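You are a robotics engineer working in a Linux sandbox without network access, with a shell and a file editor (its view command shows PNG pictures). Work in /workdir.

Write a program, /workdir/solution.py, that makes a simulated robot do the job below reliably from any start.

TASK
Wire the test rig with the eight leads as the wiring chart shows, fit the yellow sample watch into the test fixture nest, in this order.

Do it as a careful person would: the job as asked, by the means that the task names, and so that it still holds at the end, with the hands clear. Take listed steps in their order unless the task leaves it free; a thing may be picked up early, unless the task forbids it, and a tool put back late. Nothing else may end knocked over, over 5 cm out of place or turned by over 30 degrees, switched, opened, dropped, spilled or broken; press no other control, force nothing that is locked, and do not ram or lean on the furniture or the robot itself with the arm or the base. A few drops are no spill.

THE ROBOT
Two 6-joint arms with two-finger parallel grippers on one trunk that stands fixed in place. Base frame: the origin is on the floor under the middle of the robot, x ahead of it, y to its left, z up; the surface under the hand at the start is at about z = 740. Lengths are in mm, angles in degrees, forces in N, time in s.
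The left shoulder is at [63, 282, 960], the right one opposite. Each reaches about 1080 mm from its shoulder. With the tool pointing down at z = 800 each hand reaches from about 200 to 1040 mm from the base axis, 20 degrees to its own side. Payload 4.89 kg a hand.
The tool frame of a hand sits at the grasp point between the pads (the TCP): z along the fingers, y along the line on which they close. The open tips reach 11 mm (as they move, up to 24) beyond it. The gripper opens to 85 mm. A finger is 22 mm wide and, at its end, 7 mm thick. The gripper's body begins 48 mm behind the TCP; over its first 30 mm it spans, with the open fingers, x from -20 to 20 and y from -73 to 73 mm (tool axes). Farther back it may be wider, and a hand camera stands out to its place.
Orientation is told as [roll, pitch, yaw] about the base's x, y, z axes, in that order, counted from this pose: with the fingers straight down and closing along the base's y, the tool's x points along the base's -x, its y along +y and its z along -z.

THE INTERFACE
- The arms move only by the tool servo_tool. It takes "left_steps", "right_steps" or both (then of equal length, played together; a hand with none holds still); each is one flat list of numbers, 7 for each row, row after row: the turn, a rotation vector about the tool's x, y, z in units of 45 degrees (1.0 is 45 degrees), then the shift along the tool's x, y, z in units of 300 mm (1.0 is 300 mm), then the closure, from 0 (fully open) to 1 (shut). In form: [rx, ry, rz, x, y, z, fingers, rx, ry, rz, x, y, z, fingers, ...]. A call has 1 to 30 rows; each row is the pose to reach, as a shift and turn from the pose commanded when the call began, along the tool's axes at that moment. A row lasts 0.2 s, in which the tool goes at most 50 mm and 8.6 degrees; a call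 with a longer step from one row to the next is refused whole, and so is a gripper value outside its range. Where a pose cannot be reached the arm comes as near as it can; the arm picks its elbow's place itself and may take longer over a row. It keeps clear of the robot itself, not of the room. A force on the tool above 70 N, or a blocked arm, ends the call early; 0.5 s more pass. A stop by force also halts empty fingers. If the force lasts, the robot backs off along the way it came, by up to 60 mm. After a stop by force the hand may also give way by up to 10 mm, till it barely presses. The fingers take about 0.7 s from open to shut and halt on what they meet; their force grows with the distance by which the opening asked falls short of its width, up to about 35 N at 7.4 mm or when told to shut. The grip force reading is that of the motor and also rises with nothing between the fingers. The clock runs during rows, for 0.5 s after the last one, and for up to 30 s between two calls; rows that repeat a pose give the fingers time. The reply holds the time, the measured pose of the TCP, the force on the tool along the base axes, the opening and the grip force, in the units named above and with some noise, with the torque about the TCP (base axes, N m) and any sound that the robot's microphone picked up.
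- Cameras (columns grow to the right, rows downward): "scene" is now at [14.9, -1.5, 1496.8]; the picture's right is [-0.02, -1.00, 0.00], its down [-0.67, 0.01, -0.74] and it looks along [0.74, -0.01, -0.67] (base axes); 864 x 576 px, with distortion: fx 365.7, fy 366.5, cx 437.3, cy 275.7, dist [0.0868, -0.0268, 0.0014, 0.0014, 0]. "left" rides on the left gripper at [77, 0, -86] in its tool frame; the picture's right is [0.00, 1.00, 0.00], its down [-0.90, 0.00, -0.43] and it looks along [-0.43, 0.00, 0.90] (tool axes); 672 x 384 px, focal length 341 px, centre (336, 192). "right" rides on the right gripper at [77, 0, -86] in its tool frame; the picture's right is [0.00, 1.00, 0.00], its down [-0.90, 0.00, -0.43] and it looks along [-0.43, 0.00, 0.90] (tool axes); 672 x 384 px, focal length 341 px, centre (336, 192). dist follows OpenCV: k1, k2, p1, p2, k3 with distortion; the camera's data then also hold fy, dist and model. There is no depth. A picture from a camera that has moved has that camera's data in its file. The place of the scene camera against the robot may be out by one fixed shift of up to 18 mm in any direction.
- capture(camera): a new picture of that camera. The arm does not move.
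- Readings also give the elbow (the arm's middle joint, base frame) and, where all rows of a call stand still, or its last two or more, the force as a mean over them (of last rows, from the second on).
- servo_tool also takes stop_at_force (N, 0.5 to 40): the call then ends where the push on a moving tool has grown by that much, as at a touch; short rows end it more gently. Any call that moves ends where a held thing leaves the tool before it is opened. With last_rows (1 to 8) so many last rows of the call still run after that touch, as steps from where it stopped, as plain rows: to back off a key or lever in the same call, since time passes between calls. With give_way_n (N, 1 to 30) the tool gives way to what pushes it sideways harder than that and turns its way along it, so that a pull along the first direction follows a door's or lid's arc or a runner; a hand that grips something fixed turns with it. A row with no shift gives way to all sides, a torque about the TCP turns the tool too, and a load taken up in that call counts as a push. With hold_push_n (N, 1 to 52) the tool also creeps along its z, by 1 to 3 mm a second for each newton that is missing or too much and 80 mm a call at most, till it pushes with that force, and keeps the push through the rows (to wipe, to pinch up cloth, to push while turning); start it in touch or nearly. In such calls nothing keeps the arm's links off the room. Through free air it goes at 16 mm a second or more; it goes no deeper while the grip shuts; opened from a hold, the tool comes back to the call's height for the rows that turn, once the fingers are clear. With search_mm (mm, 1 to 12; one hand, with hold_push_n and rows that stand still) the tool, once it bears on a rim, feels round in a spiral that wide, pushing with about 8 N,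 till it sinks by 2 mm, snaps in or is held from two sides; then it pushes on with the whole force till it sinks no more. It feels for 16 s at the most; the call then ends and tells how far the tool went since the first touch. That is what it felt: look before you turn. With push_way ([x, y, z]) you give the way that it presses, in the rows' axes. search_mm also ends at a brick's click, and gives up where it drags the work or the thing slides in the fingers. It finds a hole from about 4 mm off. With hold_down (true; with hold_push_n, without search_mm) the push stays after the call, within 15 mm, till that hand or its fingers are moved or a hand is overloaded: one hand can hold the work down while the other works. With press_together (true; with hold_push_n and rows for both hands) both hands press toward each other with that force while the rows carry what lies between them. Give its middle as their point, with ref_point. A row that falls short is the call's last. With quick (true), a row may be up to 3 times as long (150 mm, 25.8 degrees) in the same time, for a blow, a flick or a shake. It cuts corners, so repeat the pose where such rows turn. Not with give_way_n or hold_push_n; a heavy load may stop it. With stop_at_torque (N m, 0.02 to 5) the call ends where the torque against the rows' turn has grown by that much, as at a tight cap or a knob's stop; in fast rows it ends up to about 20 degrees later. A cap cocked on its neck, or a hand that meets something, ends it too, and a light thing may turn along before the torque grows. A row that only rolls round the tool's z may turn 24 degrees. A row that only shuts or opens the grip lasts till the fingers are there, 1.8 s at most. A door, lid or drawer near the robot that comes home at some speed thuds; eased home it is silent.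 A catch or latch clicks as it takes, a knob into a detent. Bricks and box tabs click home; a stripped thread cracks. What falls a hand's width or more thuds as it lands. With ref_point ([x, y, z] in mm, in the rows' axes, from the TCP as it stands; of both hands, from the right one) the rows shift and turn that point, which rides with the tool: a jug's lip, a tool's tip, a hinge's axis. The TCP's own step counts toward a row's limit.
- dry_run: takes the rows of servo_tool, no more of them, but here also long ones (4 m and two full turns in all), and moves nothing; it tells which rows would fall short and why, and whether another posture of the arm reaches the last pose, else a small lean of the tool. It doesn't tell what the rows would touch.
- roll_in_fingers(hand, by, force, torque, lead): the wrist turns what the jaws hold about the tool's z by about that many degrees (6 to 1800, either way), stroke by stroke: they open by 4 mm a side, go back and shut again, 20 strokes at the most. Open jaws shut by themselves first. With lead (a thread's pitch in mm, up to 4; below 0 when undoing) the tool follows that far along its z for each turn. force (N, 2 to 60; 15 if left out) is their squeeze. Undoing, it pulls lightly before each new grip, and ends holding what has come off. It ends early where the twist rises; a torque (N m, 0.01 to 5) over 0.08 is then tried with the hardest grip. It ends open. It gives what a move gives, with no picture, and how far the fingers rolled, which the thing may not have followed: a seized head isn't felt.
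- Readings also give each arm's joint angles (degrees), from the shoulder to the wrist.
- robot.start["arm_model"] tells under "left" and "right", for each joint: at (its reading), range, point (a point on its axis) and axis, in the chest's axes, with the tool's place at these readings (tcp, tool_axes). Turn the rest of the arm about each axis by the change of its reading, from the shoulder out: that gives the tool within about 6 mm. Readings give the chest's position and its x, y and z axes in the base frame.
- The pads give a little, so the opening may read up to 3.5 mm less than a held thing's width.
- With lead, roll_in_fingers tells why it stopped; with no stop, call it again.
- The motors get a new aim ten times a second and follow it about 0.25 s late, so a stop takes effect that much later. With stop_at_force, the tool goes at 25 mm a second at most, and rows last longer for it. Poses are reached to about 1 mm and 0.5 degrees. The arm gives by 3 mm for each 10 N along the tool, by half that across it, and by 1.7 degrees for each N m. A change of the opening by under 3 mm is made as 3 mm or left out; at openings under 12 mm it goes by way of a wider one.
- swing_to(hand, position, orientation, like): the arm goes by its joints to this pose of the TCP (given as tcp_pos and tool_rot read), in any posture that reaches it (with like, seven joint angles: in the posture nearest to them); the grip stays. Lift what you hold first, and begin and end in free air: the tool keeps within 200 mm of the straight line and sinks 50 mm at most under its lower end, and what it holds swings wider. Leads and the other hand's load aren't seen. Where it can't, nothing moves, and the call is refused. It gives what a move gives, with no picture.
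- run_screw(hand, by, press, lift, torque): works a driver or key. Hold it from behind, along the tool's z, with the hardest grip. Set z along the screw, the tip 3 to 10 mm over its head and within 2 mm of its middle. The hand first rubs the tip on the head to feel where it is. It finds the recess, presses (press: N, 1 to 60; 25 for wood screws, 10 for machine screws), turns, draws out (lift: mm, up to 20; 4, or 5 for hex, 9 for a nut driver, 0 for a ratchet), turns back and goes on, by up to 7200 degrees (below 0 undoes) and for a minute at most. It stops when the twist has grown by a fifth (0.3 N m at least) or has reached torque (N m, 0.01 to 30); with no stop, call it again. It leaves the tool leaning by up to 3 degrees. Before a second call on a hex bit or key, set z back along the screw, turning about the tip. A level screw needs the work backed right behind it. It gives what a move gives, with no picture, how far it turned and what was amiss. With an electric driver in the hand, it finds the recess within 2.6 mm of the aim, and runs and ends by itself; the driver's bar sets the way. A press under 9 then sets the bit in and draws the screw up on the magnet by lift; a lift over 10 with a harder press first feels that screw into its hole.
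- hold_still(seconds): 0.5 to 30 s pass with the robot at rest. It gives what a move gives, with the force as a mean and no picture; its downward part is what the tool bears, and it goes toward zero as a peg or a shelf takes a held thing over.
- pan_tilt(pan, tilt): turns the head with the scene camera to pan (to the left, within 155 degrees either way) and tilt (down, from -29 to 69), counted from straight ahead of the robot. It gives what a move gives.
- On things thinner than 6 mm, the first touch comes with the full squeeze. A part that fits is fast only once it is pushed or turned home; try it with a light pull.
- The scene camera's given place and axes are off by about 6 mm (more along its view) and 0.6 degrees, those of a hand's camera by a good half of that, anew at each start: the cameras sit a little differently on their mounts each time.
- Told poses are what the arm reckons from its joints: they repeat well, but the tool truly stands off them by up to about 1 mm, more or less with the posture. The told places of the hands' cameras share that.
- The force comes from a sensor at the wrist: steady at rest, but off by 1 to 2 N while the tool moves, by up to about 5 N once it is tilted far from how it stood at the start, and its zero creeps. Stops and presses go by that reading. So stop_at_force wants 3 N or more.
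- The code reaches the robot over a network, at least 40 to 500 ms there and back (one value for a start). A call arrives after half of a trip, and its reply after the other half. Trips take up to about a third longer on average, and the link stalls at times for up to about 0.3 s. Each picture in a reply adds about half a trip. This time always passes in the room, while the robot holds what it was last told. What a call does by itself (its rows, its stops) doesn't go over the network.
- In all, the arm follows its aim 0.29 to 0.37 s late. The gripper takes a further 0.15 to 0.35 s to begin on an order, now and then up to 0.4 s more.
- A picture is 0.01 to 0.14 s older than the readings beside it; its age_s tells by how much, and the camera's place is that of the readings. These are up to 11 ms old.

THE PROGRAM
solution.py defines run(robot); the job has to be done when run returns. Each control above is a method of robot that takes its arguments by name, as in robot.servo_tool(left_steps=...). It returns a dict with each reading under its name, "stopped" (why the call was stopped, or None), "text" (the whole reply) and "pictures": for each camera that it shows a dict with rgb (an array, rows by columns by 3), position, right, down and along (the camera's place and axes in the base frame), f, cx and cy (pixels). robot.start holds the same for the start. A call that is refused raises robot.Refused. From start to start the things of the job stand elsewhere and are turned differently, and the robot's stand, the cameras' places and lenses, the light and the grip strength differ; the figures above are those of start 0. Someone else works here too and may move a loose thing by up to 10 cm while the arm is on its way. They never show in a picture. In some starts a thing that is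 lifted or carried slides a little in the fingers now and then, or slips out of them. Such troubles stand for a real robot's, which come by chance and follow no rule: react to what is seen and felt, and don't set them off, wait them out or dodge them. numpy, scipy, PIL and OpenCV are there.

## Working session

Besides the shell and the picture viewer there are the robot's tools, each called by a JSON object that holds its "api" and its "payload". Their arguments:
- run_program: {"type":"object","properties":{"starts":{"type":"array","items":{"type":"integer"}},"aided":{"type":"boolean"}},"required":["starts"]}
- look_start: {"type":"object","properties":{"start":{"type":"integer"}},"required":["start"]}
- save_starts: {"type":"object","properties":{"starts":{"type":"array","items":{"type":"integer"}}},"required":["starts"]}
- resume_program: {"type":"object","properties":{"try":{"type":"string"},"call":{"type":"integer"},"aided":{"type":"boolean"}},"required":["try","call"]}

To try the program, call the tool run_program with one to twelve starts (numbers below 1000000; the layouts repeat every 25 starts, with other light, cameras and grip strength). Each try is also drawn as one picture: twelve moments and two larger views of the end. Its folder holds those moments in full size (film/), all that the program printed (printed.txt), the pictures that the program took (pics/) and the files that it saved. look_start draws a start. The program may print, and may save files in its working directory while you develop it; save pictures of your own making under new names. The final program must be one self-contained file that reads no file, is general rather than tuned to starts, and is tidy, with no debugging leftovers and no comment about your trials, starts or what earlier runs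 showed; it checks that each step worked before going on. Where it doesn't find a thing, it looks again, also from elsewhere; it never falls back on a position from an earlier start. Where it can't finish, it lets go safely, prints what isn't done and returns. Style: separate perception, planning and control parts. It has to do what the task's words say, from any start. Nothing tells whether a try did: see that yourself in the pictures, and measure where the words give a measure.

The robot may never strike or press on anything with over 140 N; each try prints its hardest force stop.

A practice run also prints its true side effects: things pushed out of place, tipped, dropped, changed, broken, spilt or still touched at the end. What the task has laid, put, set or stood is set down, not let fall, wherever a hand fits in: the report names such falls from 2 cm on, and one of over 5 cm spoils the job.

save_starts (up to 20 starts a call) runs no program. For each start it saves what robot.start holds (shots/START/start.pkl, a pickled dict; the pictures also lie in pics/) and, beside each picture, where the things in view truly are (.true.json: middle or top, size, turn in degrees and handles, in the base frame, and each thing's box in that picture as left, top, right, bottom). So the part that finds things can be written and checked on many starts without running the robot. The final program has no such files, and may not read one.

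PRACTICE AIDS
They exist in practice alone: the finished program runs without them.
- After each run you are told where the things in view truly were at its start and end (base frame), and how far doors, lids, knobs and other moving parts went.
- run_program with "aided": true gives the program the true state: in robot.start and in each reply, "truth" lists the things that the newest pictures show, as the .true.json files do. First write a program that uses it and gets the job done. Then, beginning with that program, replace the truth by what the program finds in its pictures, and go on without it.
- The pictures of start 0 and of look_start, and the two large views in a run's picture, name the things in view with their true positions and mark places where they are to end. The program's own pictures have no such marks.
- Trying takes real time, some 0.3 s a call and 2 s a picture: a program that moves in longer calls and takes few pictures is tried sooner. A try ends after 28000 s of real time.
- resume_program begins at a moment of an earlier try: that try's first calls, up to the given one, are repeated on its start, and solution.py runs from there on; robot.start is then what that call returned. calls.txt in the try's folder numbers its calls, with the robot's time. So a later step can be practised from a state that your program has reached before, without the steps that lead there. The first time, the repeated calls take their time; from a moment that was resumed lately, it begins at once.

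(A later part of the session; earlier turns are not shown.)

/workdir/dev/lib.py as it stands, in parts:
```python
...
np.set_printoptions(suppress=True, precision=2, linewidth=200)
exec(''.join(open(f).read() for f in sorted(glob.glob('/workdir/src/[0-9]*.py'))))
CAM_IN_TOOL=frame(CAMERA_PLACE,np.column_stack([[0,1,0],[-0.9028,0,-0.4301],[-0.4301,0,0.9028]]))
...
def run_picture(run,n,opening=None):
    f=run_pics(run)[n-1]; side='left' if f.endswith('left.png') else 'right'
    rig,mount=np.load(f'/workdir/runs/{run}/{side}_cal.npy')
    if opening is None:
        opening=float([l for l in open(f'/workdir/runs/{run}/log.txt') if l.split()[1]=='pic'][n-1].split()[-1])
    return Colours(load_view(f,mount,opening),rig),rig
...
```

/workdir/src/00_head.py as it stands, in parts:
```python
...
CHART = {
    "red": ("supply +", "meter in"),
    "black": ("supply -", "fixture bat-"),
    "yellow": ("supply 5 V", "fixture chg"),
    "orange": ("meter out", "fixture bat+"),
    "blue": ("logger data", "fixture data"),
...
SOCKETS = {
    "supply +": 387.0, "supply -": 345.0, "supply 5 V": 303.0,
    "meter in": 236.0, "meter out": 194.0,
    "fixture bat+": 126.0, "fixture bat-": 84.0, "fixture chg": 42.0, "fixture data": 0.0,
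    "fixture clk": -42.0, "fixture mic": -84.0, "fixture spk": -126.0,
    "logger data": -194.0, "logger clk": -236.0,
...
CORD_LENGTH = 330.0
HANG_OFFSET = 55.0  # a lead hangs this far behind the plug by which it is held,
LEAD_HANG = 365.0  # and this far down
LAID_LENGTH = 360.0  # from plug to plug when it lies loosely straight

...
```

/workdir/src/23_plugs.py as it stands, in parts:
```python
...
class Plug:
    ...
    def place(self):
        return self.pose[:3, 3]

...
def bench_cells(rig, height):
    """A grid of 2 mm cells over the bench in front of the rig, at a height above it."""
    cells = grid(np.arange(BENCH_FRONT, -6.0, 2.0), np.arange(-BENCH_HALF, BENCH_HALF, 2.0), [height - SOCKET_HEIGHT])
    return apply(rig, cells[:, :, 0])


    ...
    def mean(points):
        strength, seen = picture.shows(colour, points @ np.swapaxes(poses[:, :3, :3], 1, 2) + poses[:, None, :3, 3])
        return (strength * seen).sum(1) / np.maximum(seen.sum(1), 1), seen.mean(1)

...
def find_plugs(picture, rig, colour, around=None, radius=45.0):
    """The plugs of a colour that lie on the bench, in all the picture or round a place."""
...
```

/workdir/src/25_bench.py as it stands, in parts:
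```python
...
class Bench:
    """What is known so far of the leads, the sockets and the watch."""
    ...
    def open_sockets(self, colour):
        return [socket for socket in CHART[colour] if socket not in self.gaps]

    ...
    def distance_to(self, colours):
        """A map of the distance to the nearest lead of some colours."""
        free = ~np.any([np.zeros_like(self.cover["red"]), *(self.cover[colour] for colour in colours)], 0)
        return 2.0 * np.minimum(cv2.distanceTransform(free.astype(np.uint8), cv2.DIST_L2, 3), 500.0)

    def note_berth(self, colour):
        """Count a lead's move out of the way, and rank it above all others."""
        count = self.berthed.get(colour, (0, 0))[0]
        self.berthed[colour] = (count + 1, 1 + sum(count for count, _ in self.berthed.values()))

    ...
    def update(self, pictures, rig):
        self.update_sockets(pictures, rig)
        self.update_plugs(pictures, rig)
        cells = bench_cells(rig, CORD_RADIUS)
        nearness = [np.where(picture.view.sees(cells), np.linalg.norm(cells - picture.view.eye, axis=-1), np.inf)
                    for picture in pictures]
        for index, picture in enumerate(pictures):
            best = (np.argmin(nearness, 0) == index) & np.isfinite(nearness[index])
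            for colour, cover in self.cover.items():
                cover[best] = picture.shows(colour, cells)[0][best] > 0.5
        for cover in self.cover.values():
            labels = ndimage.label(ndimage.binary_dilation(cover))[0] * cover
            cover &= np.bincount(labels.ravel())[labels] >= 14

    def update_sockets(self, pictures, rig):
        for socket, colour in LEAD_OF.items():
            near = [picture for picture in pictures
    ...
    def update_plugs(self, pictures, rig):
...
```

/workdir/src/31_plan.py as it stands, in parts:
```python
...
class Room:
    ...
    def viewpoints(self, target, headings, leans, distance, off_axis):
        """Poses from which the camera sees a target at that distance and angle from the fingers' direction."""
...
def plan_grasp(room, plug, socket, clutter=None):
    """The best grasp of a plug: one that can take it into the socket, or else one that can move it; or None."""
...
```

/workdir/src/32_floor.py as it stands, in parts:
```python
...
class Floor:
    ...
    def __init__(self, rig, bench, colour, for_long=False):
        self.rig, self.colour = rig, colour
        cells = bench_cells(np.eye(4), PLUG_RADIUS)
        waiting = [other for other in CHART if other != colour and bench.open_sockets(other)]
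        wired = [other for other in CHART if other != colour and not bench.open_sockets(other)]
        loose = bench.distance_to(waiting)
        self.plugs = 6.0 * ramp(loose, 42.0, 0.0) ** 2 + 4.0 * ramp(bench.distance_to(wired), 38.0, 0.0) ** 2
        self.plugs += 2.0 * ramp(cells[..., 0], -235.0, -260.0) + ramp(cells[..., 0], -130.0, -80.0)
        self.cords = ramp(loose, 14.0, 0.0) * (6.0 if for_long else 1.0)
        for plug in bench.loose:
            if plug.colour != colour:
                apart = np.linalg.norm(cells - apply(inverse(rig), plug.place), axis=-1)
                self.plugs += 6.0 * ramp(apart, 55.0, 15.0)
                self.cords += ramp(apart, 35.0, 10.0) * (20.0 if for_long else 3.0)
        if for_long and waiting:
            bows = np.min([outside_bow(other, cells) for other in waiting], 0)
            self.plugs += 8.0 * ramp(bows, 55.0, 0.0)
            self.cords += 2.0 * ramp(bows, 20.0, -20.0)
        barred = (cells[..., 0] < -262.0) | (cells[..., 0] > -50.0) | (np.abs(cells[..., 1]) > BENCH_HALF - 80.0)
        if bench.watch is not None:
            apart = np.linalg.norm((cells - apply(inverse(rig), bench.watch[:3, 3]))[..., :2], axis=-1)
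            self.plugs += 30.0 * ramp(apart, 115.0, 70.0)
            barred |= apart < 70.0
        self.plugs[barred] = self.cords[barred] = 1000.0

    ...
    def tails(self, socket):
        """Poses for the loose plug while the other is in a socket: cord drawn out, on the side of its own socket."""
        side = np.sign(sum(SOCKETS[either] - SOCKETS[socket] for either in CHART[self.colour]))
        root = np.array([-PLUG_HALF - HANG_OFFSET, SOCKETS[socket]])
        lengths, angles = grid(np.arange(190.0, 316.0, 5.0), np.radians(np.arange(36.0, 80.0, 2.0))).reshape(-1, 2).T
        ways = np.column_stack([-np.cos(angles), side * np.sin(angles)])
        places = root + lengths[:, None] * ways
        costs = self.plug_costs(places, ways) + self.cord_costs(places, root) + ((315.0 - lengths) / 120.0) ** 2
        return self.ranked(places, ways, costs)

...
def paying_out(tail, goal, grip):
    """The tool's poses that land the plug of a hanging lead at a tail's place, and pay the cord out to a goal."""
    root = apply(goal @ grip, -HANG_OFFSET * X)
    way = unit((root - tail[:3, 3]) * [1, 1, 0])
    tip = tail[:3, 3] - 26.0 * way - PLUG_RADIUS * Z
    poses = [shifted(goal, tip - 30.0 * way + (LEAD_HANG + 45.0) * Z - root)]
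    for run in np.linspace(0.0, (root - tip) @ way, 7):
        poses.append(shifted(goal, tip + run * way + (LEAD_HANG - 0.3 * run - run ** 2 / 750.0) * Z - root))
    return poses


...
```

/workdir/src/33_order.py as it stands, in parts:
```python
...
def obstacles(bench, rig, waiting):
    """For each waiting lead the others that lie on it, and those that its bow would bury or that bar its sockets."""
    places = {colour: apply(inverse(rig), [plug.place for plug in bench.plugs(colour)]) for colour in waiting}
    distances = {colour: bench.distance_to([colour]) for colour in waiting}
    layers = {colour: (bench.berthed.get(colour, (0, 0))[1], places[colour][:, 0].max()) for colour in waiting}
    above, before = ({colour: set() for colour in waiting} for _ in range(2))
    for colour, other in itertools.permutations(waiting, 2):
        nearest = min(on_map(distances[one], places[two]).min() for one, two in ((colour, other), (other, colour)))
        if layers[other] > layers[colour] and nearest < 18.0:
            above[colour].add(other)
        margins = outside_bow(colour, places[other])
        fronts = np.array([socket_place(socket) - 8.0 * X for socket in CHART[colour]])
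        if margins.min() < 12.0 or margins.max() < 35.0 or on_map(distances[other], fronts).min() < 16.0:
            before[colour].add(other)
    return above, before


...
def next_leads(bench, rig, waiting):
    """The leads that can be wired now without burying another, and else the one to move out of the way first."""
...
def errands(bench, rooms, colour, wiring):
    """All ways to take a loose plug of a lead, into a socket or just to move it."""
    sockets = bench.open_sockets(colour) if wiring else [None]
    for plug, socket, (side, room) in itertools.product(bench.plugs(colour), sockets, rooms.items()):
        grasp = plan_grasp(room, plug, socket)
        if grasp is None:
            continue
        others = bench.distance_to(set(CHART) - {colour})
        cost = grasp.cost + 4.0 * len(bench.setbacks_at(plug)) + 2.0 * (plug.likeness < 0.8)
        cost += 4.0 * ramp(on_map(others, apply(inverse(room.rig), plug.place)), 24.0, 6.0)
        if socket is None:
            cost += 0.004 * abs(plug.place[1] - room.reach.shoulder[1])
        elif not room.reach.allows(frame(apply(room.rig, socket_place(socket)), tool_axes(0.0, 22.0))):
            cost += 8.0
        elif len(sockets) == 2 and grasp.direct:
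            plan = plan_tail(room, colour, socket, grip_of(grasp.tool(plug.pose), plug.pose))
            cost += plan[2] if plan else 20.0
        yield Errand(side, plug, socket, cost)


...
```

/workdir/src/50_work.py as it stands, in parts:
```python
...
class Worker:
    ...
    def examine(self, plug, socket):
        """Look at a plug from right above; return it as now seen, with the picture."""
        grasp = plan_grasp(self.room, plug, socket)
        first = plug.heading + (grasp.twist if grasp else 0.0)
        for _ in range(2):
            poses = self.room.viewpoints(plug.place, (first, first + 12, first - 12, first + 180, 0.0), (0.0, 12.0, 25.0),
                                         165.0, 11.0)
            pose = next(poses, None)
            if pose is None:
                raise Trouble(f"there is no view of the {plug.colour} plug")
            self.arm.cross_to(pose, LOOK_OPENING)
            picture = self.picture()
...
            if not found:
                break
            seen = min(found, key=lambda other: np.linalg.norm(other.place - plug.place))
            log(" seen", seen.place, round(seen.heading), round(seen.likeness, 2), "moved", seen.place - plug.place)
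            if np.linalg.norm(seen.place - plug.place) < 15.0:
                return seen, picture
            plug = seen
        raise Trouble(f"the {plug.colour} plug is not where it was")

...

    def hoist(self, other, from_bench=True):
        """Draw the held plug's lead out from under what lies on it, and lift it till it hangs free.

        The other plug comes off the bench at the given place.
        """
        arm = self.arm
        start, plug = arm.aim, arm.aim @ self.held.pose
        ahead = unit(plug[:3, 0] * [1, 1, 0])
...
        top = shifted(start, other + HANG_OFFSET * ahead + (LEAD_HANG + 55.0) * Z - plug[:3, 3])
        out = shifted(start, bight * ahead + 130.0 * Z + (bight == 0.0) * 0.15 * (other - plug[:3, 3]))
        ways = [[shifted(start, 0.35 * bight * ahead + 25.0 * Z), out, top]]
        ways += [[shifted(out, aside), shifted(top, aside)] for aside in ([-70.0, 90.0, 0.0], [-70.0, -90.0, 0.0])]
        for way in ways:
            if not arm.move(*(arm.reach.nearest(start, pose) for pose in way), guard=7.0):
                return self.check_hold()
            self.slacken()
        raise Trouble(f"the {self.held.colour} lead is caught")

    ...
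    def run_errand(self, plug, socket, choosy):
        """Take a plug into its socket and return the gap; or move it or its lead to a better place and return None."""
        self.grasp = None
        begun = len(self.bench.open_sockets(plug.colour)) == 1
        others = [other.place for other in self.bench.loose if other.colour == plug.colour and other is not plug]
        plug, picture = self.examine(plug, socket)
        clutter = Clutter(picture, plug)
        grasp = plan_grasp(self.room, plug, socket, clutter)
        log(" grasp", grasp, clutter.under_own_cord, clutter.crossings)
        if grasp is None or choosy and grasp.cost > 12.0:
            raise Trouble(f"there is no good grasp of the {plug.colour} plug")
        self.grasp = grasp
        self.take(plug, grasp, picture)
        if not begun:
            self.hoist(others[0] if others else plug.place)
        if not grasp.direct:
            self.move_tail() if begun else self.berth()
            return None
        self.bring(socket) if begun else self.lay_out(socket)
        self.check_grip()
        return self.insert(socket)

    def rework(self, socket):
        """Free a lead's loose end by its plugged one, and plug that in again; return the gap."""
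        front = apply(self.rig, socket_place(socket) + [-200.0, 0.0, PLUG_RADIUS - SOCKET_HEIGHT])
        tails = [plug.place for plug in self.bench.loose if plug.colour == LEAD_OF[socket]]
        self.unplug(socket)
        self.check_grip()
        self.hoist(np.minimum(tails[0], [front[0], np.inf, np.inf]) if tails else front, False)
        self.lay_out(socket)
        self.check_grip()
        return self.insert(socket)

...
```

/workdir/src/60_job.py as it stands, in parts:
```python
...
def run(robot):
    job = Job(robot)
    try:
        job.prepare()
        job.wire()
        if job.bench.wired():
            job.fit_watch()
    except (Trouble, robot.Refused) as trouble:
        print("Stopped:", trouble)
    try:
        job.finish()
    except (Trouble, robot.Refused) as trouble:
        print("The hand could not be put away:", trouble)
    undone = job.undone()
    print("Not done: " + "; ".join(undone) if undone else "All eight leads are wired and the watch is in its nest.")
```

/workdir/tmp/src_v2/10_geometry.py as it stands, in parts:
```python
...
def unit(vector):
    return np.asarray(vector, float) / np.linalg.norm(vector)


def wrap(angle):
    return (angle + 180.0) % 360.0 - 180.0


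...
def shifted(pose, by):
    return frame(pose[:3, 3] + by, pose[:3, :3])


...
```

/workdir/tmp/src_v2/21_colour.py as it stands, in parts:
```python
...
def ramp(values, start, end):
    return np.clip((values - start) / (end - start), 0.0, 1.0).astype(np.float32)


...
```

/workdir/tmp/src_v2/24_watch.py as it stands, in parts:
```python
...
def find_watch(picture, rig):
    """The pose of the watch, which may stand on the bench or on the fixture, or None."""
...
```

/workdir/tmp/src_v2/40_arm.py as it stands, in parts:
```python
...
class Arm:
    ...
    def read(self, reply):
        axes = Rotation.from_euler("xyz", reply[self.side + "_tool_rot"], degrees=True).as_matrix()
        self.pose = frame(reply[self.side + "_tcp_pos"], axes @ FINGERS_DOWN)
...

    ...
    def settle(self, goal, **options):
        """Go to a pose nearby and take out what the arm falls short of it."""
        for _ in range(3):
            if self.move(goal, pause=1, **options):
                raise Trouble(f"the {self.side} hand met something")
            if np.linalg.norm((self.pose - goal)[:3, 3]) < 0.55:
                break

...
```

View /workdir/tmp/m.png

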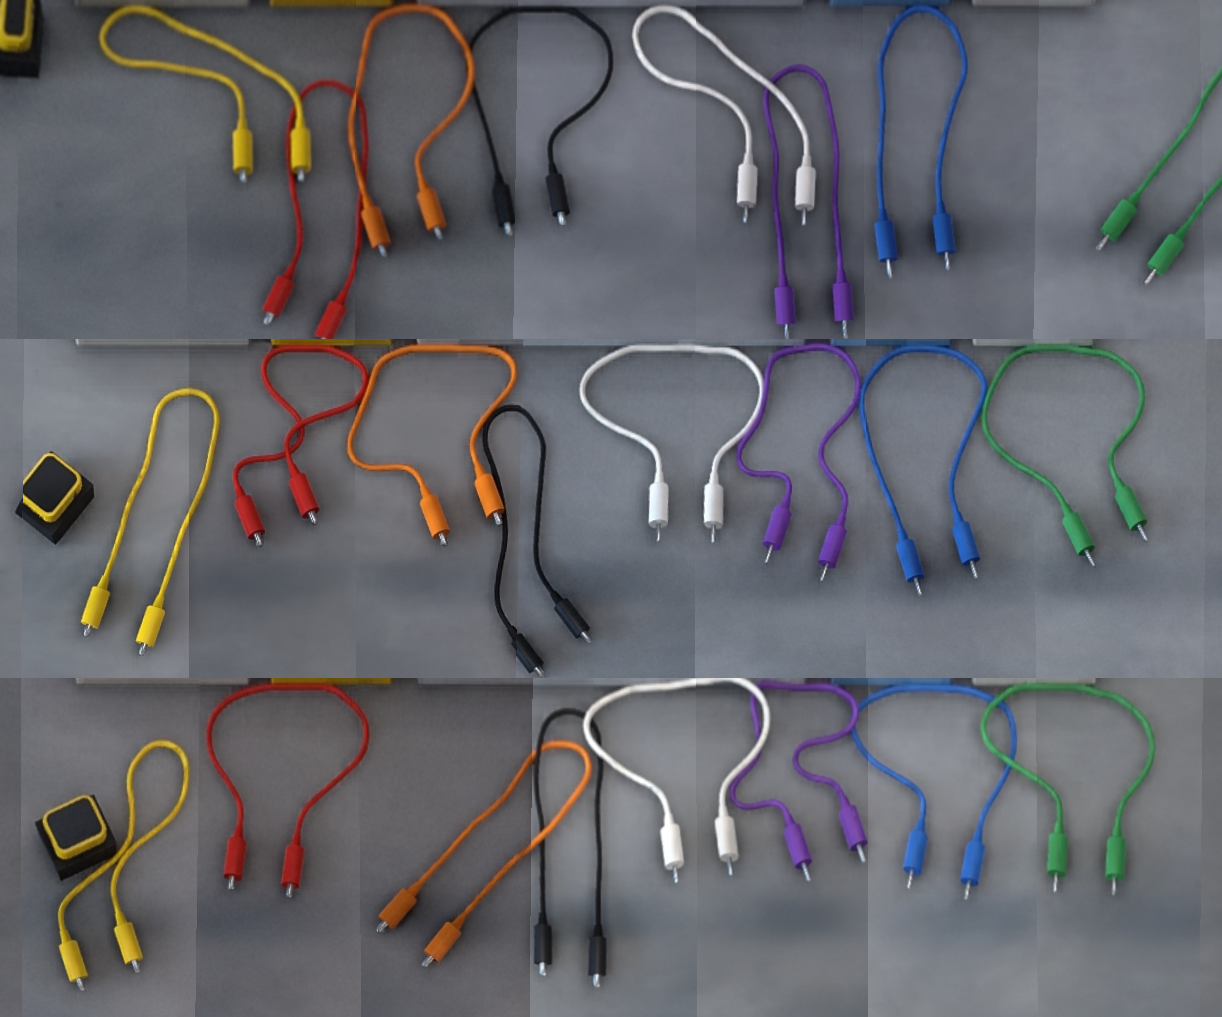

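```bash
cd /workdir; python3 - <<'E'
p='/workdir/src/'
def edit(f,*pairs):
    s=open(p+f).read()
    for a,b in pairs:
        assert a in s,(f,a)
        s=s.replace(a,b)
    open(p+f,'w').write(s)
edit('00_head.py',('HANG_OFFSET = 55.0','HANG_OFFSET = 65.0'),('LEAD_HANG = 365.0','LEAD_HANG = 352.0'),('LAID_LENGTH = 360.0','LAID_LENGTH = 340.0'))
edit('25_bench.py',('''        self.update_plugs(pictures, rig)
        cells =''','''        self.update_plugs(pictures, rig)
        self.update_cover(pictures, rig)

    def update_cover(self, pictures, rig):
        cells ='''),('''        for cover in self.cover.values():
            labels = ndimage.label(ndimage.binary_dilation(cover))[0] * cover
            cover &= np.bincount(labels.ravel())[labels] >= 14
''','''        for colour, cover in self.cover.items():
            if self.watch is not None and colour in ("black", "yellow"):
                cover &= np.linalg.norm((cells - self.watch[:3, 3])[..., :2], axis=-1) > 48.0
            labels = ndimage.label(ndimage.binary_dilation(cover, iterations=2))[0]
            for index, box in enumerate(ndimage.find_objects(labels)):
                if np.hypot(*labels[box].shape) < 26:
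                    cover[labels == index + 1] = False
'''),('''    def note_berth''','''    def handedness(self, plug, rig):
        """From +1 where the cord's set would have this plug in the left one of its sockets to -1 for the right one."""
        others = [other for other in self.loose if other.colour == plug.colour and other is not plug]
        cord = bench_cells(rig, 0.0)[self.cover[plug.colour]]
        cord = cord[np.linalg.norm(cord - plug.place, axis=-1) < CORD_LENGTH]
        if not others or not len(cord):
            return 0.0
        bulge = np.cross(cord.mean(0) - plug.place, unit(others[0].place - plug.place))[2]
        return float(np.clip(bulge / 15.0, -1.0, 1.0))

    def is_overlaid(self, colour):
        """Whether a wired cord touches this lead."""
        wired = [other for other in CHART if not self.open_sockets(other)]
        return bool(np.any(self.distance_to(wired)[self.cover[colour]] < 5.0))

    def note_berth'''))
edit('32_floor.py',('ramp(cells[..., 0], -235.0, -260.0)','ramp(cells[..., 0], -220.0, -255.0)'),('BENCH_HALF - 80.0','BENCH_HALF - 110.0'),
 ('np.arange(190.0, 316.0, 5.0), np.radians(np.arange(36.0, 80.0, 2.0))','np.arange(180.0, 301.0, 5.0), np.radians(np.arange(40.0, 84.0, 2.0))'),('((315.0 - lengths) / 120.0)','((300.0 - lengths) / 120.0)'))
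edit('33_order.py',('nearest < 18.0','nearest < 25.0'),
('''            cost += plan[2] if plan else 20.0
''','''            cost += plan[2] if plan else 20.0
            cost += 2.0 - 2.0 * bench.handedness(plug, room.rig) * np.sign(sum(SOCKETS[socket] - SOCKETS[name] for name in sockets))
'''))
edit('50_work.py',('''    def hoist(self, other, from_bench=True):
        """Draw the held plug's lead out from under what lies on it, and lift it till it hangs free.

        The other plug comes off the bench at the given place.
        """''','''    def hoist(self, other, draw):
        """Draw the held plug's lead so far out from under what lies on it, and lift it till it hangs free.

        The other plug comes off the bench at the given place.
        """'''),
('''        bight = np.clip(0.7 * (200.0 - np.linalg.norm(other - plug[:3, 3])), 0.0, 110.0) * from_bench
''','''        apart = other - plug[:3, 3]
        aside = draw * ahead if np.linalg.norm(apart) < 150.0 else 0.15 * apart
'''),
('''        out = shifted(start, bight * ahead + 130.0 * Z + (bight == 0.0) * 0.15 * (other - plug[:3, 3]))
        ways = [[shifted(start, 0.35 * bight * ahead + 25.0 * Z), out, top]]
        ways += [[shifted(out, aside), shifted(top, aside)] for aside in ([-70.0, 90.0, 0.0], [-70.0, -90.0, 0.0])]
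''','''        out = shifted(start, aside + 130.0 * Z)
        ways = [[shifted(start, 0.4 * aside + 25.0 * Z), out, top]]
        ways += [[shifted(out, by), shifted(top, by)] for by in ([-70.0, 90.0, 0.0], [-70.0, -90.0, 0.0])]
'''),
('top = shifted(start, other + HANG_OFFSET * ahead + (LEAD_HANG + 55.0) * Z - plug[:3, 3])','top = shifted(start, apart + 0.5 * HANG_OFFSET * ahead + (LEAD_HANG + 75.0) * Z)'),
('self.hoist(others[0] if others else plug.place)','self.hoist(others[0] if others else plug.place, 100.0 if self.bench.is_overlaid(plug.colour) else 40.0)'),
('if tails else front, False)','if tails else front, 0.0)'),
('''            found = find_plugs(picture, self.rig, plug.colour, plug.place, 55.0)
''','''            found = (find_plugs(picture, self.rig, plug.colour, plug.place, 30.0)
                     or find_plugs(picture, self.rig, plug.colour, plug.place, 130.0))
'''),('''        for _ in range(2):
            poses = self.room.viewpoints(plug.place''','''        for _ in range(3):
            poses = self.room.viewpoints(plug.place'''),
('''        grasp = plan_grasp(self.room, plug, socket)
        first = plug.heading + (grasp.twist if grasp else 0.0)
        for _ in range(3):
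''','''        for _ in range(3):
            grasp = plan_grasp(self.room, plug, socket)
            first = plug.heading + (grasp.twist if grasp else 0.0)
'''),
('''            if np.linalg.norm(seen.place - plug.place) < 15.0:
''','''            if np.linalg.norm(seen.place - plug.place) < 22.0 and abs(wrap(seen.heading - plug.heading)) < 40.0:
'''))
edit('32_floor.py',('(LEAD_HANG + 45.0) * Z','(LEAD_HANG + 60.0) * Z'))
edit('60_job.py',('''    print("Not done: " + "; ".join(undone) if undone else''','''    undone = [text.split(" in ")[-1] for text in undone]  # log
    print("Not done: " + "; ".join(undone) if undone else'''))
E
cat > dev/t21.py <<'E'
exec(open('/workdir/dev/lib.py').read())
def log(*w):
    if w[0]=='needs': print(*w)
for s in (26,27,35):
    b=Bench()
    for ns in (range(8,13),range(20,25)):
        P=[run_picture(f'013_start{s}',n) for n in ns]; rig=P[0][1]; P=[p for p,_ in P]
        b.watch=next((w for w in (find_watch(p,rig) for p in P[::-1]) if w is not None),b.watch)
        b.update(P,rig)
    print(next_leads(b,rig,list(CHART)))
    print([(p.colour[:3],round(p.place[1]),round(b.handedness(p,rig),1)) for p in b.loose])
E
python3 dev/t21.py; ./dev/build.sh
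```

```text
needs {'red': (['ora', 'yel'], ['yel']), 'bla': ([], ['yel']), 'yel': ([], []), 'ora': (['yel'], []), 'blu': ([], ['bla', 'whi']), 'whi': ([], ['blu']), 'gre': ([], ['whi']), 'pur': (['whi'], [])}
(['yellow'], None)
[('red', 341, -1.0), ('red', 301, 1.0), ('bla', 169, -1.0), ('bla', 126, 1.0), ('yel', 324, 1.0), ('yel', 369, -1.0), ('ora', 225, 1.0), ('ora', 267, -1.0), ('blu', -170, 1.0), ('blu', -126, -1.0), ('whi', -64, 1.0), ('whi', -20, -1.0), ('gre', -340, 1.0), ('gre', -305, -1.0), ('pur', -92, 1.0), ('pur', -48, -1.0)]
needs {'red': ([], []), 'bla': (['ora'], ['ora', 'red']), 'yel': ([], ['ora', 'red']), 'ora': ([], ['red']), 'blu': ([], ['pur', 'whi']), 'whi': ([], ['pur']), 'gre': ([], ['blu', 'pur', 'whi']), 'pur': ([], ['blu', 'whi'])}
(['red'], None)
[('red', 263, -1.0), ('red', 222, 1.0), ('bla', 50, -1.0), ('bla', 15, 1.0), ('yel', 341, 1.0), ('yel', 382, -1.0), ('ora', 80, 1.0), ('ora', 121, -1.0), ('blu', -245, -1.0), ('blu', -286, 1.0), ('whi', -95, 1.0), ('whi', -51, -1.0), ('gre', -413, -1.0), ('gre', -374, 1.0), ('pur', -143, -1.0), ('pur', -184, 1.0)]
needs {'red': ([], []), 'bla': ([], ['red']), 'yel': ([], ['bla', 'red']), 'ora': ([], ['red']), 'blu': ([], ['pur', 'whi']), 'whi': ([], ['pur']), 'gre': ([], ['blu', 'pur']), 'pur': ([], ['blu', 'whi'])}
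(['red'], None)
[('red', 224, -1.0), ('red', 180, 1.0), ('bla', -13, -1.0), ('bla', -54, 1.0), ('yel', 349, -1.0), ('yel', 308, 1.0), ('ora', 99, -1.0), ('ora', 64, 1.0), ('blu', -299, -1.0), ('blu', -342, 1.0), ('whi', -154, 1.0), ('whi', -111, -1.0), ('gre', -452, 1.0), ('gre', -409, -1.0), ('pur', -249, 1.0), ('pur', -207, -1.0)]
```

{"api": "run_program", "payload": {"starts": [25,26,27,28,29,30,31,32,33,34,35,36]}}

```text
start 25: the program ran to its end; ended at 1560 s after 604 calls; force stops 0; side effects: none; picture: runs/014_start25/film.png
truly, at the start (base frame, mm): red lead middle [840.0, 303.0, 744.0]; red plug middle [753.0, 372.0, 747.0], turned -97.0 degrees; red plug middle [748.0, 329.0, 747.0], turned -97.0 degrees; black lead middle [763.0, 65.0, 743.0]; black plug middle [657.0, 88.0, 747.0], turned -91.0 degrees; black plug middle [656.0, 44.0, 747.0], turned -91.0 degrees; yellow lead middle [778.0, 366.0, 743.0]; yellow plug middle [675.0, 370.0, 747.0], turned -92.0 degrees; yellow plug middle [674.0, 326.0, 747.0], turned -92.0 degrees; orange lead middle [868.0, 170.0, 743.0]; orange plug middle [795.0, 175.0, 747.0], turned -86.0 degrees; orange plug middle [797.0, 131.0, 747.0], turned -86.0 degrees; blue lead middle [788.0, -214.0, 743.0]; blue plug middle [687.0, -169.0, 747.0], turned -103.0 degrees; blue plug middle [677.0, -212.0, 747.0], turned -103.0 degrees; white lead middle [797.0, -19.0, 743.0]
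truly, at the end (base frame, mm): red lead middle [789.0, 361.0, 755.0]; red plug middle [886.0, 271.0, 770.0], turned 90.0 degrees; red plug middle [886.0, 422.0, 770.0], turned 91.0 degrees; black lead middle [806.0, 250.0, 756.0]; black plug middle [885.0, 119.0, 770.0], turned 89.0 degrees; black plug middle [885.0, 380.0, 770.0], turned 91.0 degrees; yellow lead middle [808.0, 202.0, 758.0]; yellow plug middle [886.0, 77.0, 770.0], turned 90.0 degrees; yellow plug middle [885.0, 338.0, 770.0], turned 91.0 degrees; orange lead middle [759.0, 196.0, 747.0]; orange plug middle [728.0, 64.0, 747.0], turned -33.0 degrees; orange plug middle [885.0, 229.0, 770.0], turned 90.0 degrees; blue lead middle [792.0, -60.0, 754.0]; blue plug middle [888.0, -159.0, 770.0], turned 90.0 degrees; blue plug middle [887.0, 35.0, 770.0], turned 90.0 degrees; white lead middle [792.0, -102.0, 753.0]
Not done: fixture bat+; its nest

start 26: the program ran to its end; ended at 1741 s after 662 calls; force stops 0; side effects: none; picture: runs/014_start26/film.png
truly, at the start (base frame, mm): red lead middle [769.0, 302.0, 743.0]; red plug middle [677.0, 341.0, 747.0], turned -115.0 degrees; red plug middle [658.0, 301.0, 747.0], turned -115.0 degrees; black lead middle [844.0, 143.0, 743.0]; black plug middle [745.0, 169.0, 747.0], turned -79.0 degrees; black plug middle [753.0, 126.0, 747.0], turned -79.0 degrees; yellow lead middle [858.0, 403.0, 743.0]; yellow plug middle [786.0, 368.0, 747.0], turned -89.0 degrees; yellow plug middle [787.0, 324.0, 747.0], turned -89.0 degrees; orange lead middle [833.0, 243.0, 744.0]; orange plug middle [728.0, 265.0, 747.0], turned -72.0 degrees; orange plug middle [741.0, 223.0, 747.0], turned -72.0 degrees; blue lead middle [826.0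, -151.0, 743.0]; blue plug middle [716.0, -128.0, 747.0], turned -83.0 degrees; blue plug middle [721.0, -172.0, 747.0], turned -83.0 degrees; white lead middle [844.0, 2.0, 744.0]
truly, at the end (base frame, mm): red lead middle [788.0, 384.0, 755.0]; red plug middle [886.0, 321.0, 770.0], turned 89.0 degrees; red plug middle [886.0, 472.0, 770.0], turned 90.0 degrees; black lead middle [807.0, 302.0, 756.0]; black plug middle [885.0, 170.0, 771.0], turned 89.0 degrees; black plug middle [886.0, 430.0, 770.0], turned 90.0 degrees; yellow lead middle [810.0, 255.0, 757.0]; yellow plug middle [885.0, 127.0, 771.0], turned 89.0 degrees; yellow plug middle [886.0, 388.0, 770.0], turned 90.0 degrees; orange lead middle [792.0, 271.0, 751.0]; orange plug middle [886.0, 211.0, 770.0], turned 90.0 degrees; orange plug middle [885.0, 279.0, 770.0], turned 90.0 degrees; blue lead middle [792.0, -10.0, 752.0]; blue plug middle [888.0, -109.0, 770.0], turned 90.0 degrees; blue plug middle [887.0, 85.0, 770.0], turned 91.0 degrees; white lead middle [801.0, -54.0, 759.0]
All eight leads are wired and the watch is in its nest.

start 27: the program ran to its end; ended at 1829 s after 680 calls; force stops 0; side effects: none; picture: runs/014_start27/film.png
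truly, at the start (base frame, mm): red lead middle [851.0, 226.0, 743.0]; red plug middle [766.0, 263.0, 747.0], turned -68.0 degrees; red plug middle [782.0, 223.0, 747.0], turned -68.0 degrees; black lead middle [775.0, 58.0, 743.0]; black plug middle [663.0, 50.0, 747.0], turned -53.0 degrees; black plug middle [690.0, 15.0, 747.0], turned -53.0 degrees; yellow lead middle [792.0, 327.0, 743.0]; yellow plug middle [698.0, 382.0, 747.0], turned -109.0 degrees; yellow plug middle [684.0, 341.0, 747.0], turned -109.0 degrees; orange lead middle [853.0, 125.0, 743.0]; orange plug middle [766.0, 121.0, 747.0], turned -69.0 degrees; orange plug middle [781.0, 80.0, 747.0], turned -69.0 degrees; blue lead middle [839.0, -253.0, 743.0]; blue plug middle [731.0, -246.0, 747.0], turned -73.0 degrees; blue plug middle [744.0, -288.0, 747.0], turned -73.0 degrees; white lead middle [859.0, -64.0, 743.0]
truly, at the end (base frame, mm): red lead middle [809.0, 316.0, 753.0]; red plug middle [886.0, 221.0, 770.0], turned 90.0 degrees; red plug middle [886.0, 372.0, 770.0], turned 91.0 degrees; black lead middle [810.0, 205.0, 756.0]; black plug middle [886.0, 69.0, 770.0], turned 89.0 degrees; black plug middle [886.0, 330.0, 770.0], turned 90.0 degrees; yellow lead middle [806.0, 157.0, 757.0]; yellow plug middle [885.0, 27.0, 770.0], turned 89.0 degrees; yellow plug middle [885.0, 288.0, 770.0], turned 91.0 degrees; orange lead middle [801.0, 146.0, 752.0]; orange plug middle [886.0, 111.0, 770.0], turned 90.0 degrees; orange plug middle [886.0, 179.0, 770.0], turned 90.0 degrees; blue lead middle [793.0, -107.0, 752.0]; blue plug middle [887.0, -209.0, 770.0], turned 89.0 degrees; blue plug middle [888.0, -15.0, 770.0], turned 91.0 degrees; white lead middle [801.0, -154.0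, 750.0]
All eight leads are wired and the watch is in its nest.

start 28: the program ran to its end; ended at 1393 s after 575 calls; force stops 0; side effects: none; picture: runs/014_start28/film.png
truly, at the start (base frame, mm): red lead middle [861.0, 259.0, 758.0]; red plug middle [781.0, 212.0, 747.0], turned -67.0 degrees; red plug middle [798.0, 172.0, 747.0], turned -67.0 degrees; black lead middle [865.0, -16.0, 751.0]; black plug middle [784.0, -18.0, 747.0], turned -70.0 degrees; black plug middle [799.0, -60.0, 747.0], turned -70.0 degrees; yellow lead middle [800.0, 300.0, 743.0]; yellow plug middle [691.0, 306.0, 747.0], turned -82.0 degrees; yellow plug middle [697.0, 263.0, 747.0], turned -82.0 degrees; orange lead middle [825.0, 120.0, 743.0]; orange plug middle [724.0, 79.0, 747.0], turned -56.0 degrees; orange plug middle [748.0, 43.0, 747.0], turned -56.0 degrees; blue lead middle [778.0, -372.0, 743.0]; blue plug middle [696.0, -297.0, 747.0], turned -121.0 degrees; blue plug middle [673.0, -335.0, 747.0], turned -121.0 degrees; white lead middle [779.0, -71.0, 743.0]
truly, at the end (base frame, mm): red lead middle [789.0, 232.0, 758.0]; red plug middle [886.0, 171.0, 770.0], turned 90.0 degrees; red plug middle [886.0, 322.0, 770.0], turned 90.0 degrees; black lead middle [813.0, 148.0, 760.0]; black plug middle [886.0, 19.0, 770.0], turned 89.0 degrees; black plug middle [886.0, 280.0, 770.0], turned 90.0 degrees; yellow lead middle [808.0, 107.0, 756.0]; yellow plug middle [886.0, -23.0, 770.0], turned 89.0 degrees; yellow plug middle [886.0, 238.0, 770.0], turned 90.0 degrees; orange lead middle [783.0, 88.0, 751.0]; orange plug middle [886.0, 61.0, 770.0], turned 90.0 degrees; orange plug middle [886.0, 129.0, 770.0], turned 90.0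 degrees; blue lead middle [791.0, -163.0, 753.0]; blue plug middle [888.0, -259.0, 770.0], turned 90.0 degrees; blue plug middle [888.0, -65.0, 770.0], turned 90.0 degrees; white lead middle [792.0, -203.0, 756.0]
All eight leads are wired and the watch is in its nest.

start 29: the program ran to its end; ended at 1595 s after 653 calls; force stops 0; side effects: none; picture: runs/014_start29/film.png
truly, at the start (base frame, mm): red lead middle [851.0, 233.0, 743.0]; red plug middle [758.0, 261.0, 747.0], turned -88.0 degrees; red plug middle [759.0, 217.0, 747.0], turned -88.0 degrees; black lead middle [805.0, 91.0, 743.0]; black plug middle [702.0, 58.0, 747.0], turned -61.0 degrees; black plug middle [723.0, 19.0, 747.0], turned -61.0 degrees; yellow lead middle [840.0, 330.0, 743.0]; yellow plug middle [753.0, 347.0, 747.0], turned -106.0 degrees; yellow plug middle [741.0, 304.0, 747.0], turned -106.0 degrees; orange lead middle [849.0, 157.0, 746.0]; orange plug middle [757.0, 185.0, 747.0], turned -94.0 degrees; orange plug middle [754.0, 141.0, 747.0], turned -94.0 degrees; blue lead middle [870.0, -277.0, 776.0]; blue plug middle [788.0, -236.0, 747.0], turned -103.0 degrees; blue plug middle [777.0, -279.0, 747.0], turned -103.0 degrees; white lead middle [814.0, -57.0, 743.0]
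truly, at the end (base frame, mm): red lead middle [793.0, 305.0, 753.0]; red plug middle [886.0, 221.0, 770.0], turned 90.0 degrees; red plug middle [886.0, 372.0, 770.0], turned 91.0 degrees; black lead middle [807.0, 200.0, 754.0]; black plug middle [885.0, 70.0, 770.0], turned 88.0 degrees; black plug middle [886.0, 330.0, 770.0], turned 91.0 degrees; yellow lead middle [814.0, 152.0, 754.0]; yellow plug middle [885.0, 28.0, 770.0], turned 88.0 degrees; yellow plug middle [886.0, 288.0, 770.0], turned 91.0 degrees; orange lead middle [791.0, 140.0, 754.0]; orange plug middle [886.0, 111.0, 770.0], turned 90.0 degrees; orange plug middle [886.0, 179.0, 770.0], turned 90.0 degrees; blue lead middle [796.0, -111.0, 751.0]; blue plug middle [888.0, -209.0, 770.0], turned 90.0 degrees; blue plug middle [888.0, -15.0, 770.0], turned 90.0 degrees; white lead middle [790.0, -152.0, 758.0]
All eight leads are wired and the watch is in its nest.

start 30: the program ran to its end; ended at 1874 s after 733 calls; force stops 0; side effects: none; picture: runs/014_start30/film.png
truly, at the start (base frame, mm): red lead middle [845.0, 215.0, 743.0]; red plug middle [777.0, 221.0, 747.0], turned -122.0 degrees; red plug middle [754.0, 183.0, 747.0], turned -122.0 degrees; black lead middle [860.0, 33.0, 748.0]; black plug middle [801.0, 42.0, 747.0], turned -115.0 degrees; black plug middle [782.0, 2.0, 747.0], turned -115.0 degrees; yellow lead middle [778.0, 343.0, 743.0]; yellow plug middle [674.0, 373.0, 747.0], turned -94.0 degrees; yellow plug middle [670.0, 329.0, 747.0], turned -94.0 degrees; orange lead middle [816.0, 136.0, 743.0]; orange plug middle [707.0, 138.0, 747.0], turned -80.0 degrees; orange plug middle [715.0, 95.0, 747.0], turned -80.0 degrees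; blue lead middle [837.0, -263.0, 743.0]; blue plug middle [736.0, -243.0, 747.0], turned -96.0 degrees; blue plug middle [731.0, -287.0, 747.0], turned -96.0 degrees; white lead middle [858.0, -66.0, 746.0]
truly, at the end (base frame, mm): red lead middle [805.0, 271.0, 756.0]; red plug middle [886.0, 221.0, 770.0], turned 89.0 degrees; red plug middle [885.0, 372.0, 771.0], turned 90.0 degrees; black lead middle [816.0, 203.0, 759.0]; black plug middle [886.0, 69.0, 770.0], turned 89.0 degrees; black plug middle [886.0, 330.0, 770.0], turned 91.0 degrees; yellow lead middle [808.0, 157.0, 756.0]; yellow plug middle [886.0, 27.0, 770.0], turned 89.0 degrees; yellow plug middle [886.0, 288.0, 770.0], turned 90.0 degrees; orange lead middle [782.0, 140.0, 754.0]; orange plug middle [886.0, 111.0, 770.0], turned 90.0 degrees; orange plug middle [886.0, 179.0, 770.0], turned 90.0 degrees; blue lead middle [794.0, -110.0, 751.0]; blue plug middle [888.0, -209.0, 770.0], turned 90.0 degrees; blue plug middle [888.0, -15.0, 770.0], turned 90.0 degrees; white lead middle [798.0, -135.0, 755.0]
All eight leads are wired and the watch is in its nest.

start 31: the program ran to its end; ended at 1568 s after 629 calls; force stops 0; side effects: none; picture: runs/014_start31/film.png
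truly, at the start (base frame, mm): red lead middle [811.0, 157.0, 743.0]; red plug middle [703.0, 147.0, 747.0], turned -73.0 degrees; red plug middle [716.0, 105.0, 747.0], turned -73.0 degrees; black lead middle [835.0, -77.0, 743.0]; black plug middle [752.0, -41.0, 747.0], turned -122.0 degrees; black plug middle [729.0, -79.0, 747.0], turned -122.0 degrees; yellow lead middle [840.0, 240.0, 743.0]; yellow plug middle [758.0, 234.0, 747.0], turned -91.0 degrees; yellow plug middle [757.0, 190.0, 747.0], turned -91.0 degrees; orange lead middle [858.0, 29.0, 746.0]; orange plug middle [790.0, 54.0, 747.0], turned -108.0 degrees; orange plug middle [776.0, 12.0, 747.0], turned -108.0 degrees; blue lead middle [839.0, -343.0, 743.0]; blue plug middle [733.0, -327.0, 747.0], turned -67.0 degrees; blue plug middle [750.0, -368.0, 747.0], turned -67.0 degrees; white lead middle [844.0, -158.0, 743.0]
truly, at the end (base frame, mm): red lead middle [787.0, 194.0, 753.0]; red plug middle [886.0, 121.0, 770.0], turned 90.0 degrees; red plug middle [886.0, 272.0, 770.0], turned 90.0 degrees; black lead middle [808.0, 98.0, 757.0]; black plug middle [886.0, -31.0, 770.0], turned 90.0 degrees; black plug middle [886.0, 230.0, 770.0], turned 90.0 degrees; yellow lead middle [817.0, 51.0, 760.0]; yellow plug middle [886.0, -73.0, 770.0], turned 89.0 degrees; yellow plug middle [886.0, 188.0, 770.0], turned 90.0 degrees; orange lead middle [809.0, 28.0, 752.0]; orange plug middle [885.0, 11.0, 770.0], turned 89.0 degrees; orange plug middle [885.0, 79.0, 771.0], turned 91.0 degrees; blue lead middle [794.0, -201.0, 753.0]; blue plug middle [888.0, -309.0, 770.0], turned 89.0 degrees; blue plug middle [888.0, -115.0, 770.0], turned 91.0 degrees; white lead middle [798.0, -240.0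, 752.0]
All eight leads are wired and the watch is in its nest.

start 32: the program ran to its end; ended at 1392 s after 550 calls; force stops 0; side effects: none; picture: runs/014_start32/film.png
truly, at the start (base frame, mm): red lead middle [844.0, 171.0, 743.0]; red plug middle [748.0, 189.0, 747.0], turned -94.0 degrees; red plug middle [744.0, 145.0, 747.0], turned -94.0 degrees; black lead middle [840.0, 7.0, 744.0]; black plug middle [737.0, 10.0, 747.0], turned -80.0 degrees; black plug middle [745.0, -33.0, 747.0], turned -80.0 degrees; yellow lead middle [791.0, 325.0, 743.0]; yellow plug middle [682.0, 306.0, 747.0], turned -63.0 degrees; yellow plug middle [702.0, 267.0, 747.0], turned -63.0 degrees; orange lead middle [759.0, 16.0, 743.0]; orange plug middle [651.0, 28.0, 747.0], turned -85.0 degrees; orange plug middle [655.0, -16.0, 747.0], turned -85.0 degrees; blue lead middle [870.0, -314.0, 743.0]; blue plug middle [806.0, -359.0, 747.0], turned -81.0 degrees; blue plug middle [813.0, -403.0, 747.0], turned -81.0 degrees; white lead middle [820.0, -157.0, 743.0]
truly, at the end (base frame, mm): red lead middle [791.0, 239.0, 751.0]; red plug middle [886.0, 171.0, 770.0], turned 90.0 degrees; red plug middle [886.0, 322.0, 770.0], turned 90.0 degrees; black lead middle [807.0, 151.0, 753.0]; black plug middle [886.0, 19.0, 770.0], turned 88.0 degrees; black plug middle [886.0, 280.0, 770.0], turned 91.0 degrees; yellow lead middle [808.0, 108.0, 755.0]; yellow plug middle [886.0, -23.0, 770.0], turned 90.0 degrees; yellow plug middle [886.0, 238.0, 770.0], turned 91.0 degrees; orange lead middle [781.0, 91.0, 754.0]; orange plug middle [885.0, 61.0, 770.0], turned 90.0 degrees; orange plug middle [886.0, 129.0, 770.0], turned 91.0 degrees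; blue lead middle [797.0, -176.0, 755.0]; blue plug middle [888.0, -259.0, 770.0], turned 89.0 degrees; blue plug middle [888.0, -65.0, 770.0], turned 90.0 degrees; white lead middle [791.0, -203.0, 753.0]
All eight leads are wired and the watch is in its nest.

start 33: the program ran to its end; ended at 1734 s after 737 calls; force stops 0; side effects: none; picture: runs/014_start33/film.png
truly, at the start (base frame, mm): red lead middle [848.0, 228.0, 743.0]; red plug middle [749.0, 237.0, 747.0], turned -77.0 degrees; red plug middle [759.0, 194.0, 747.0], turned -77.0 degrees; black lead middle [852.0, 28.0, 744.0]; black plug middle [770.0, 78.0, 747.0], turned -108.0 degrees; black plug middle [757.0, 36.0, 747.0], turned -108.0 degrees; yellow lead middle [766.0, 269.0, 743.0]; yellow plug middle [679.0, 277.0, 747.0], turned -116.0 degrees; yellow plug middle [660.0, 238.0, 747.0], turned -116.0 degrees; orange lead middle [800.0, 138.0, 743.0]; orange plug middle [694.0, 163.0, 747.0], turned -92.0 degrees; orange plug middle [693.0, 119.0, 747.0], turned -92.0 degrees; blue lead middle [784.0, -273.0, 743.0]; blue plug middle [683.0, -229.0, 747.0], turned -102.0 degrees; blue plug middle [673.0, -272.0, 747.0], turned -102.0 degrees; white lead middle [770.0, -5.0, 743.0]
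truly, at the end (base frame, mm): red lead middle [792.0, 305.0, 752.0]; red plug middle [885.0, 221.0, 771.0], turned 89.0 degrees; red plug middle [886.0, 372.0, 770.0], turned 91.0 degrees; black lead middle [811.0, 198.0, 752.0]; black plug middle [886.0, 69.0, 770.0], turned 89.0 degrees; black plug middle [886.0, 330.0, 770.0], turned 91.0 degrees; yellow lead middle [809.0, 153.0, 758.0]; yellow plug middle [885.0, 27.0, 770.0], turned 89.0 degrees; yellow plug middle [885.0, 288.0, 770.0], turned 91.0 degrees; orange lead middle [782.0, 138.0, 754.0]; orange plug middle [886.0, 111.0, 770.0], turned 90.0 degrees; orange plug middle [886.0, 179.0, 770.0], turned 90.0 degrees; blue lead middle [790.0, -111.0, 752.0]; blue plug middle [888.0, -209.0, 770.0], turned 89.0 degrees; blue plug middle [883.0, -15.0, 769.0], turned 90.0 degrees; white lead middle [789.0, -155.0, 754.0]
Not done: fixture data; fixture clk; fixture mic; its nest

start 34: the program ran to its end; ended at 1451 s after 578 calls; force stops 0; side effects: none; picture: runs/014_start34/film.png
truly, at the start (base frame, mm): red lead middle [860.0, 227.0, 743.0]; red plug middle [790.0, 262.0, 747.0], turned -116.0 degrees; red plug middle [771.0, 223.0, 747.0], turned -116.0 degrees; black lead middle [854.0, 138.0, 747.0]; black plug middle [768.0, 173.0, 747.0], turned -98.0 degrees; black plug middle [761.0, 130.0, 747.0], turned -98.0 degrees; yellow lead middle [795.0, 383.0, 743.0]; yellow plug middle [685.0, 399.0, 747.0], turned -75.0 degrees; yellow plug middle [696.0, 357.0, 747.0], turned -75.0 degrees; orange lead middle [769.0, 45.0, 743.0]; orange plug middle [690.0, 121.0, 747.0], turned -122.0 degrees; orange plug middle [667.0, 83.0, 747.0], turned -122.0 degrees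; blue lead middle [854.0, -265.0, 743.0]; blue plug middle [760.0, -252.0, 747.0], turned -89.0 degrees; blue plug middle [761.0, -296.0, 747.0], turned -89.0 degrees; white lead middle [846.0, -57.0, 743.0]
truly, at the end (base frame, mm): red lead middle [799.0, 286.0, 753.0]; red plug middle [885.0, 221.0, 770.0], turned 89.0 degrees; red plug middle [886.0, 372.0, 770.0], turned 90.0 degrees; black lead middle [812.0, 198.0, 752.0]; black plug middle [886.0, 69.0, 770.0], turned 89.0 degrees; black plug middle [886.0, 330.0, 770.0], turned 90.0 degrees; yellow lead middle [808.0, 159.0, 754.0]; yellow plug middle [886.0, 27.0, 770.0], turned 90.0 degrees; yellow plug middle [886.0, 288.0, 770.0], turned 91.0 degrees; orange lead middle [782.0, 139.0, 754.0]; orange plug middle [886.0, 111.0, 770.0], turned 90.0 degrees; orange plug middle [886.0, 179.0, 770.0], turned 90.0 degrees; blue lead middle [797.0, -116.0, 753.0]; blue plug middle [888.0, -209.0, 770.0], turned 90.0 degrees; blue plug middle [888.0, -15.0, 770.0], turned 91.0 degrees; white lead middle [798.0, -141.0, 751.0]
All eight leads are wired and the watch is in its nest.

start 35: the program ran to its end; ended at 1928 s after 824 calls; force stops 0; side effects: none; picture: runs/014_start35/film.png
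truly, at the start (base frame, mm): red lead middle [852.0, 185.0, 743.0]; red plug middle [764.0, 224.0, 747.0], turned -98.0 degrees; red plug middle [757.0, 180.0, 747.0], turned -98.0 degrees; black lead middle [801.0, -34.0, 744.0]; black plug middle [699.0, -13.0, 747.0], turned -90.0 degrees; black plug middle [690.0, -54.0, 747.0], turned -91.0 degrees; yellow lead middle [786.0, 305.0, 743.0]; yellow plug middle [686.0, 349.0, 747.0], turned -72.0 degrees; yellow plug middle [700.0, 307.0, 747.0], turned -72.0 degrees; orange lead middle [793.0, 11.0, 744.0]; orange plug middle [726.0, 99.0, 747.0], turned -131.0 degrees; orange plug middle [701.0, 65.0, 747.0], turned -128.0 degrees; blue lead middle [854.0, -316.0, 743.0]; blue plug middle [767.0, -299.0, 747.0], turned -101.0 degrees; blue plug middle [758.0, -342.0, 747.0], turned -101.0 degrees; white lead middle [859.0, -117.0, 747.0]
truly, at the end (base frame, mm): red lead middle [793.0, 244.0, 751.0]; red plug middle [885.0, 171.0, 770.0], turned 89.0 degrees; red plug middle [886.0, 322.0, 770.0], turned 91.0 degrees; black lead middle [807.0, 150.0, 753.0]; black plug middle [884.0, 19.0, 769.0], turned 89.0 degrees; black plug middle [886.0, 280.0, 770.0], turned 90.0 degrees; yellow lead middle [811.0, 113.0, 757.0]; yellow plug middle [884.0, -23.0, 770.0], turned 90.0 degrees; yellow plug middle [886.0, 238.0, 770.0], turned 90.0 degrees; orange lead middle [783.0, 99.0, 765.0]; orange plug middle [885.0, 61.0, 770.0], turned -90.0 degrees; orange plug middle [886.0, 129.0, 770.0], turned 89.0 degrees; blue lead middle [797.0, -166.0, 752.0]; blue plug middle [887.0, -259.0, 770.0], turned 90.0 degrees; blue plug middle [887.0, -65.0, 770.0], turned 91.0 degrees; white lead middle [800.0, -204.0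, 751.0]
Not done: its nest

start 36: the program ran to its end; ended at 1732 s after 710 calls; force stops 0; side effects: none; picture: runs/014_start36/film.png
truly, at the start (base frame, mm): red lead middle [872.0, 235.0, 743.0]; red plug middle [804.0, 229.0, 747.0], turned -80.0 degrees; red plug middle [811.0, 185.0, 747.0], turned -80.0 degrees; black lead middle [870.0, 12.0, 743.0]; black plug middle [811.0, -20.0, 747.0], turned -96.0 degrees; black plug middle [807.0, -64.0, 747.0], turned -96.0 degrees; yellow lead middle [832.0, 388.0, 743.0]; yellow plug middle [728.0, 411.0, 747.0], turned -59.0 degrees; yellow plug middle [751.0, 373.0, 747.0], turned -59.0 degrees; orange lead middle [762.0, 163.0, 743.0]; orange plug middle [653.0, 164.0, 747.0], turned -79.0 degrees; orange plug middle [662.0, 121.0, 747.0], turned -79.0 degrees; blue lead middle [822.0, -210.0, 743.0]; blue plug middle [711.0, -219.0, 747.0], turned -73.0 degrees; blue plug middle [724.0, -261.0, 747.0], turned -73.0 degrees; white lead middle [774.0, -48.0, 743.0]
truly, at the end (base frame, mm): red lead middle [804.0, 296.0, 754.0]; red plug middle [886.0, 221.0, 770.0], turned 90.0 degrees; red plug middle [885.0, 372.0, 771.0], turned 90.0 degrees; black lead middle [811.0, 193.0, 761.0]; black plug middle [886.0, 69.0, 770.0], turned 89.0 degrees; black plug middle [886.0, 330.0, 770.0], turned 90.0 degrees; yellow lead middle [809.0, 152.0, 760.0]; yellow plug middle [886.0, 288.0, 770.0], turned -90.0 degrees; yellow plug middle [886.0, 27.0, 770.0], turned -91.0 degrees; orange lead middle [782.0, 143.0, 751.0]; orange plug middle [886.0, 111.0, 770.0], turned 90.0 degrees; orange plug middle [885.0, 179.0, 770.0], turned 90.0 degrees; blue lead middle [792.0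, -111.0, 755.0]; blue plug middle [888.0, -209.0, 770.0], turned 90.0 degrees; blue plug middle [888.0, -15.0, 770.0], turned 90.0 degrees; white lead middle [793.0, -145.0, 755.0]
All eight leads are wired and the watch is in its nest.
```

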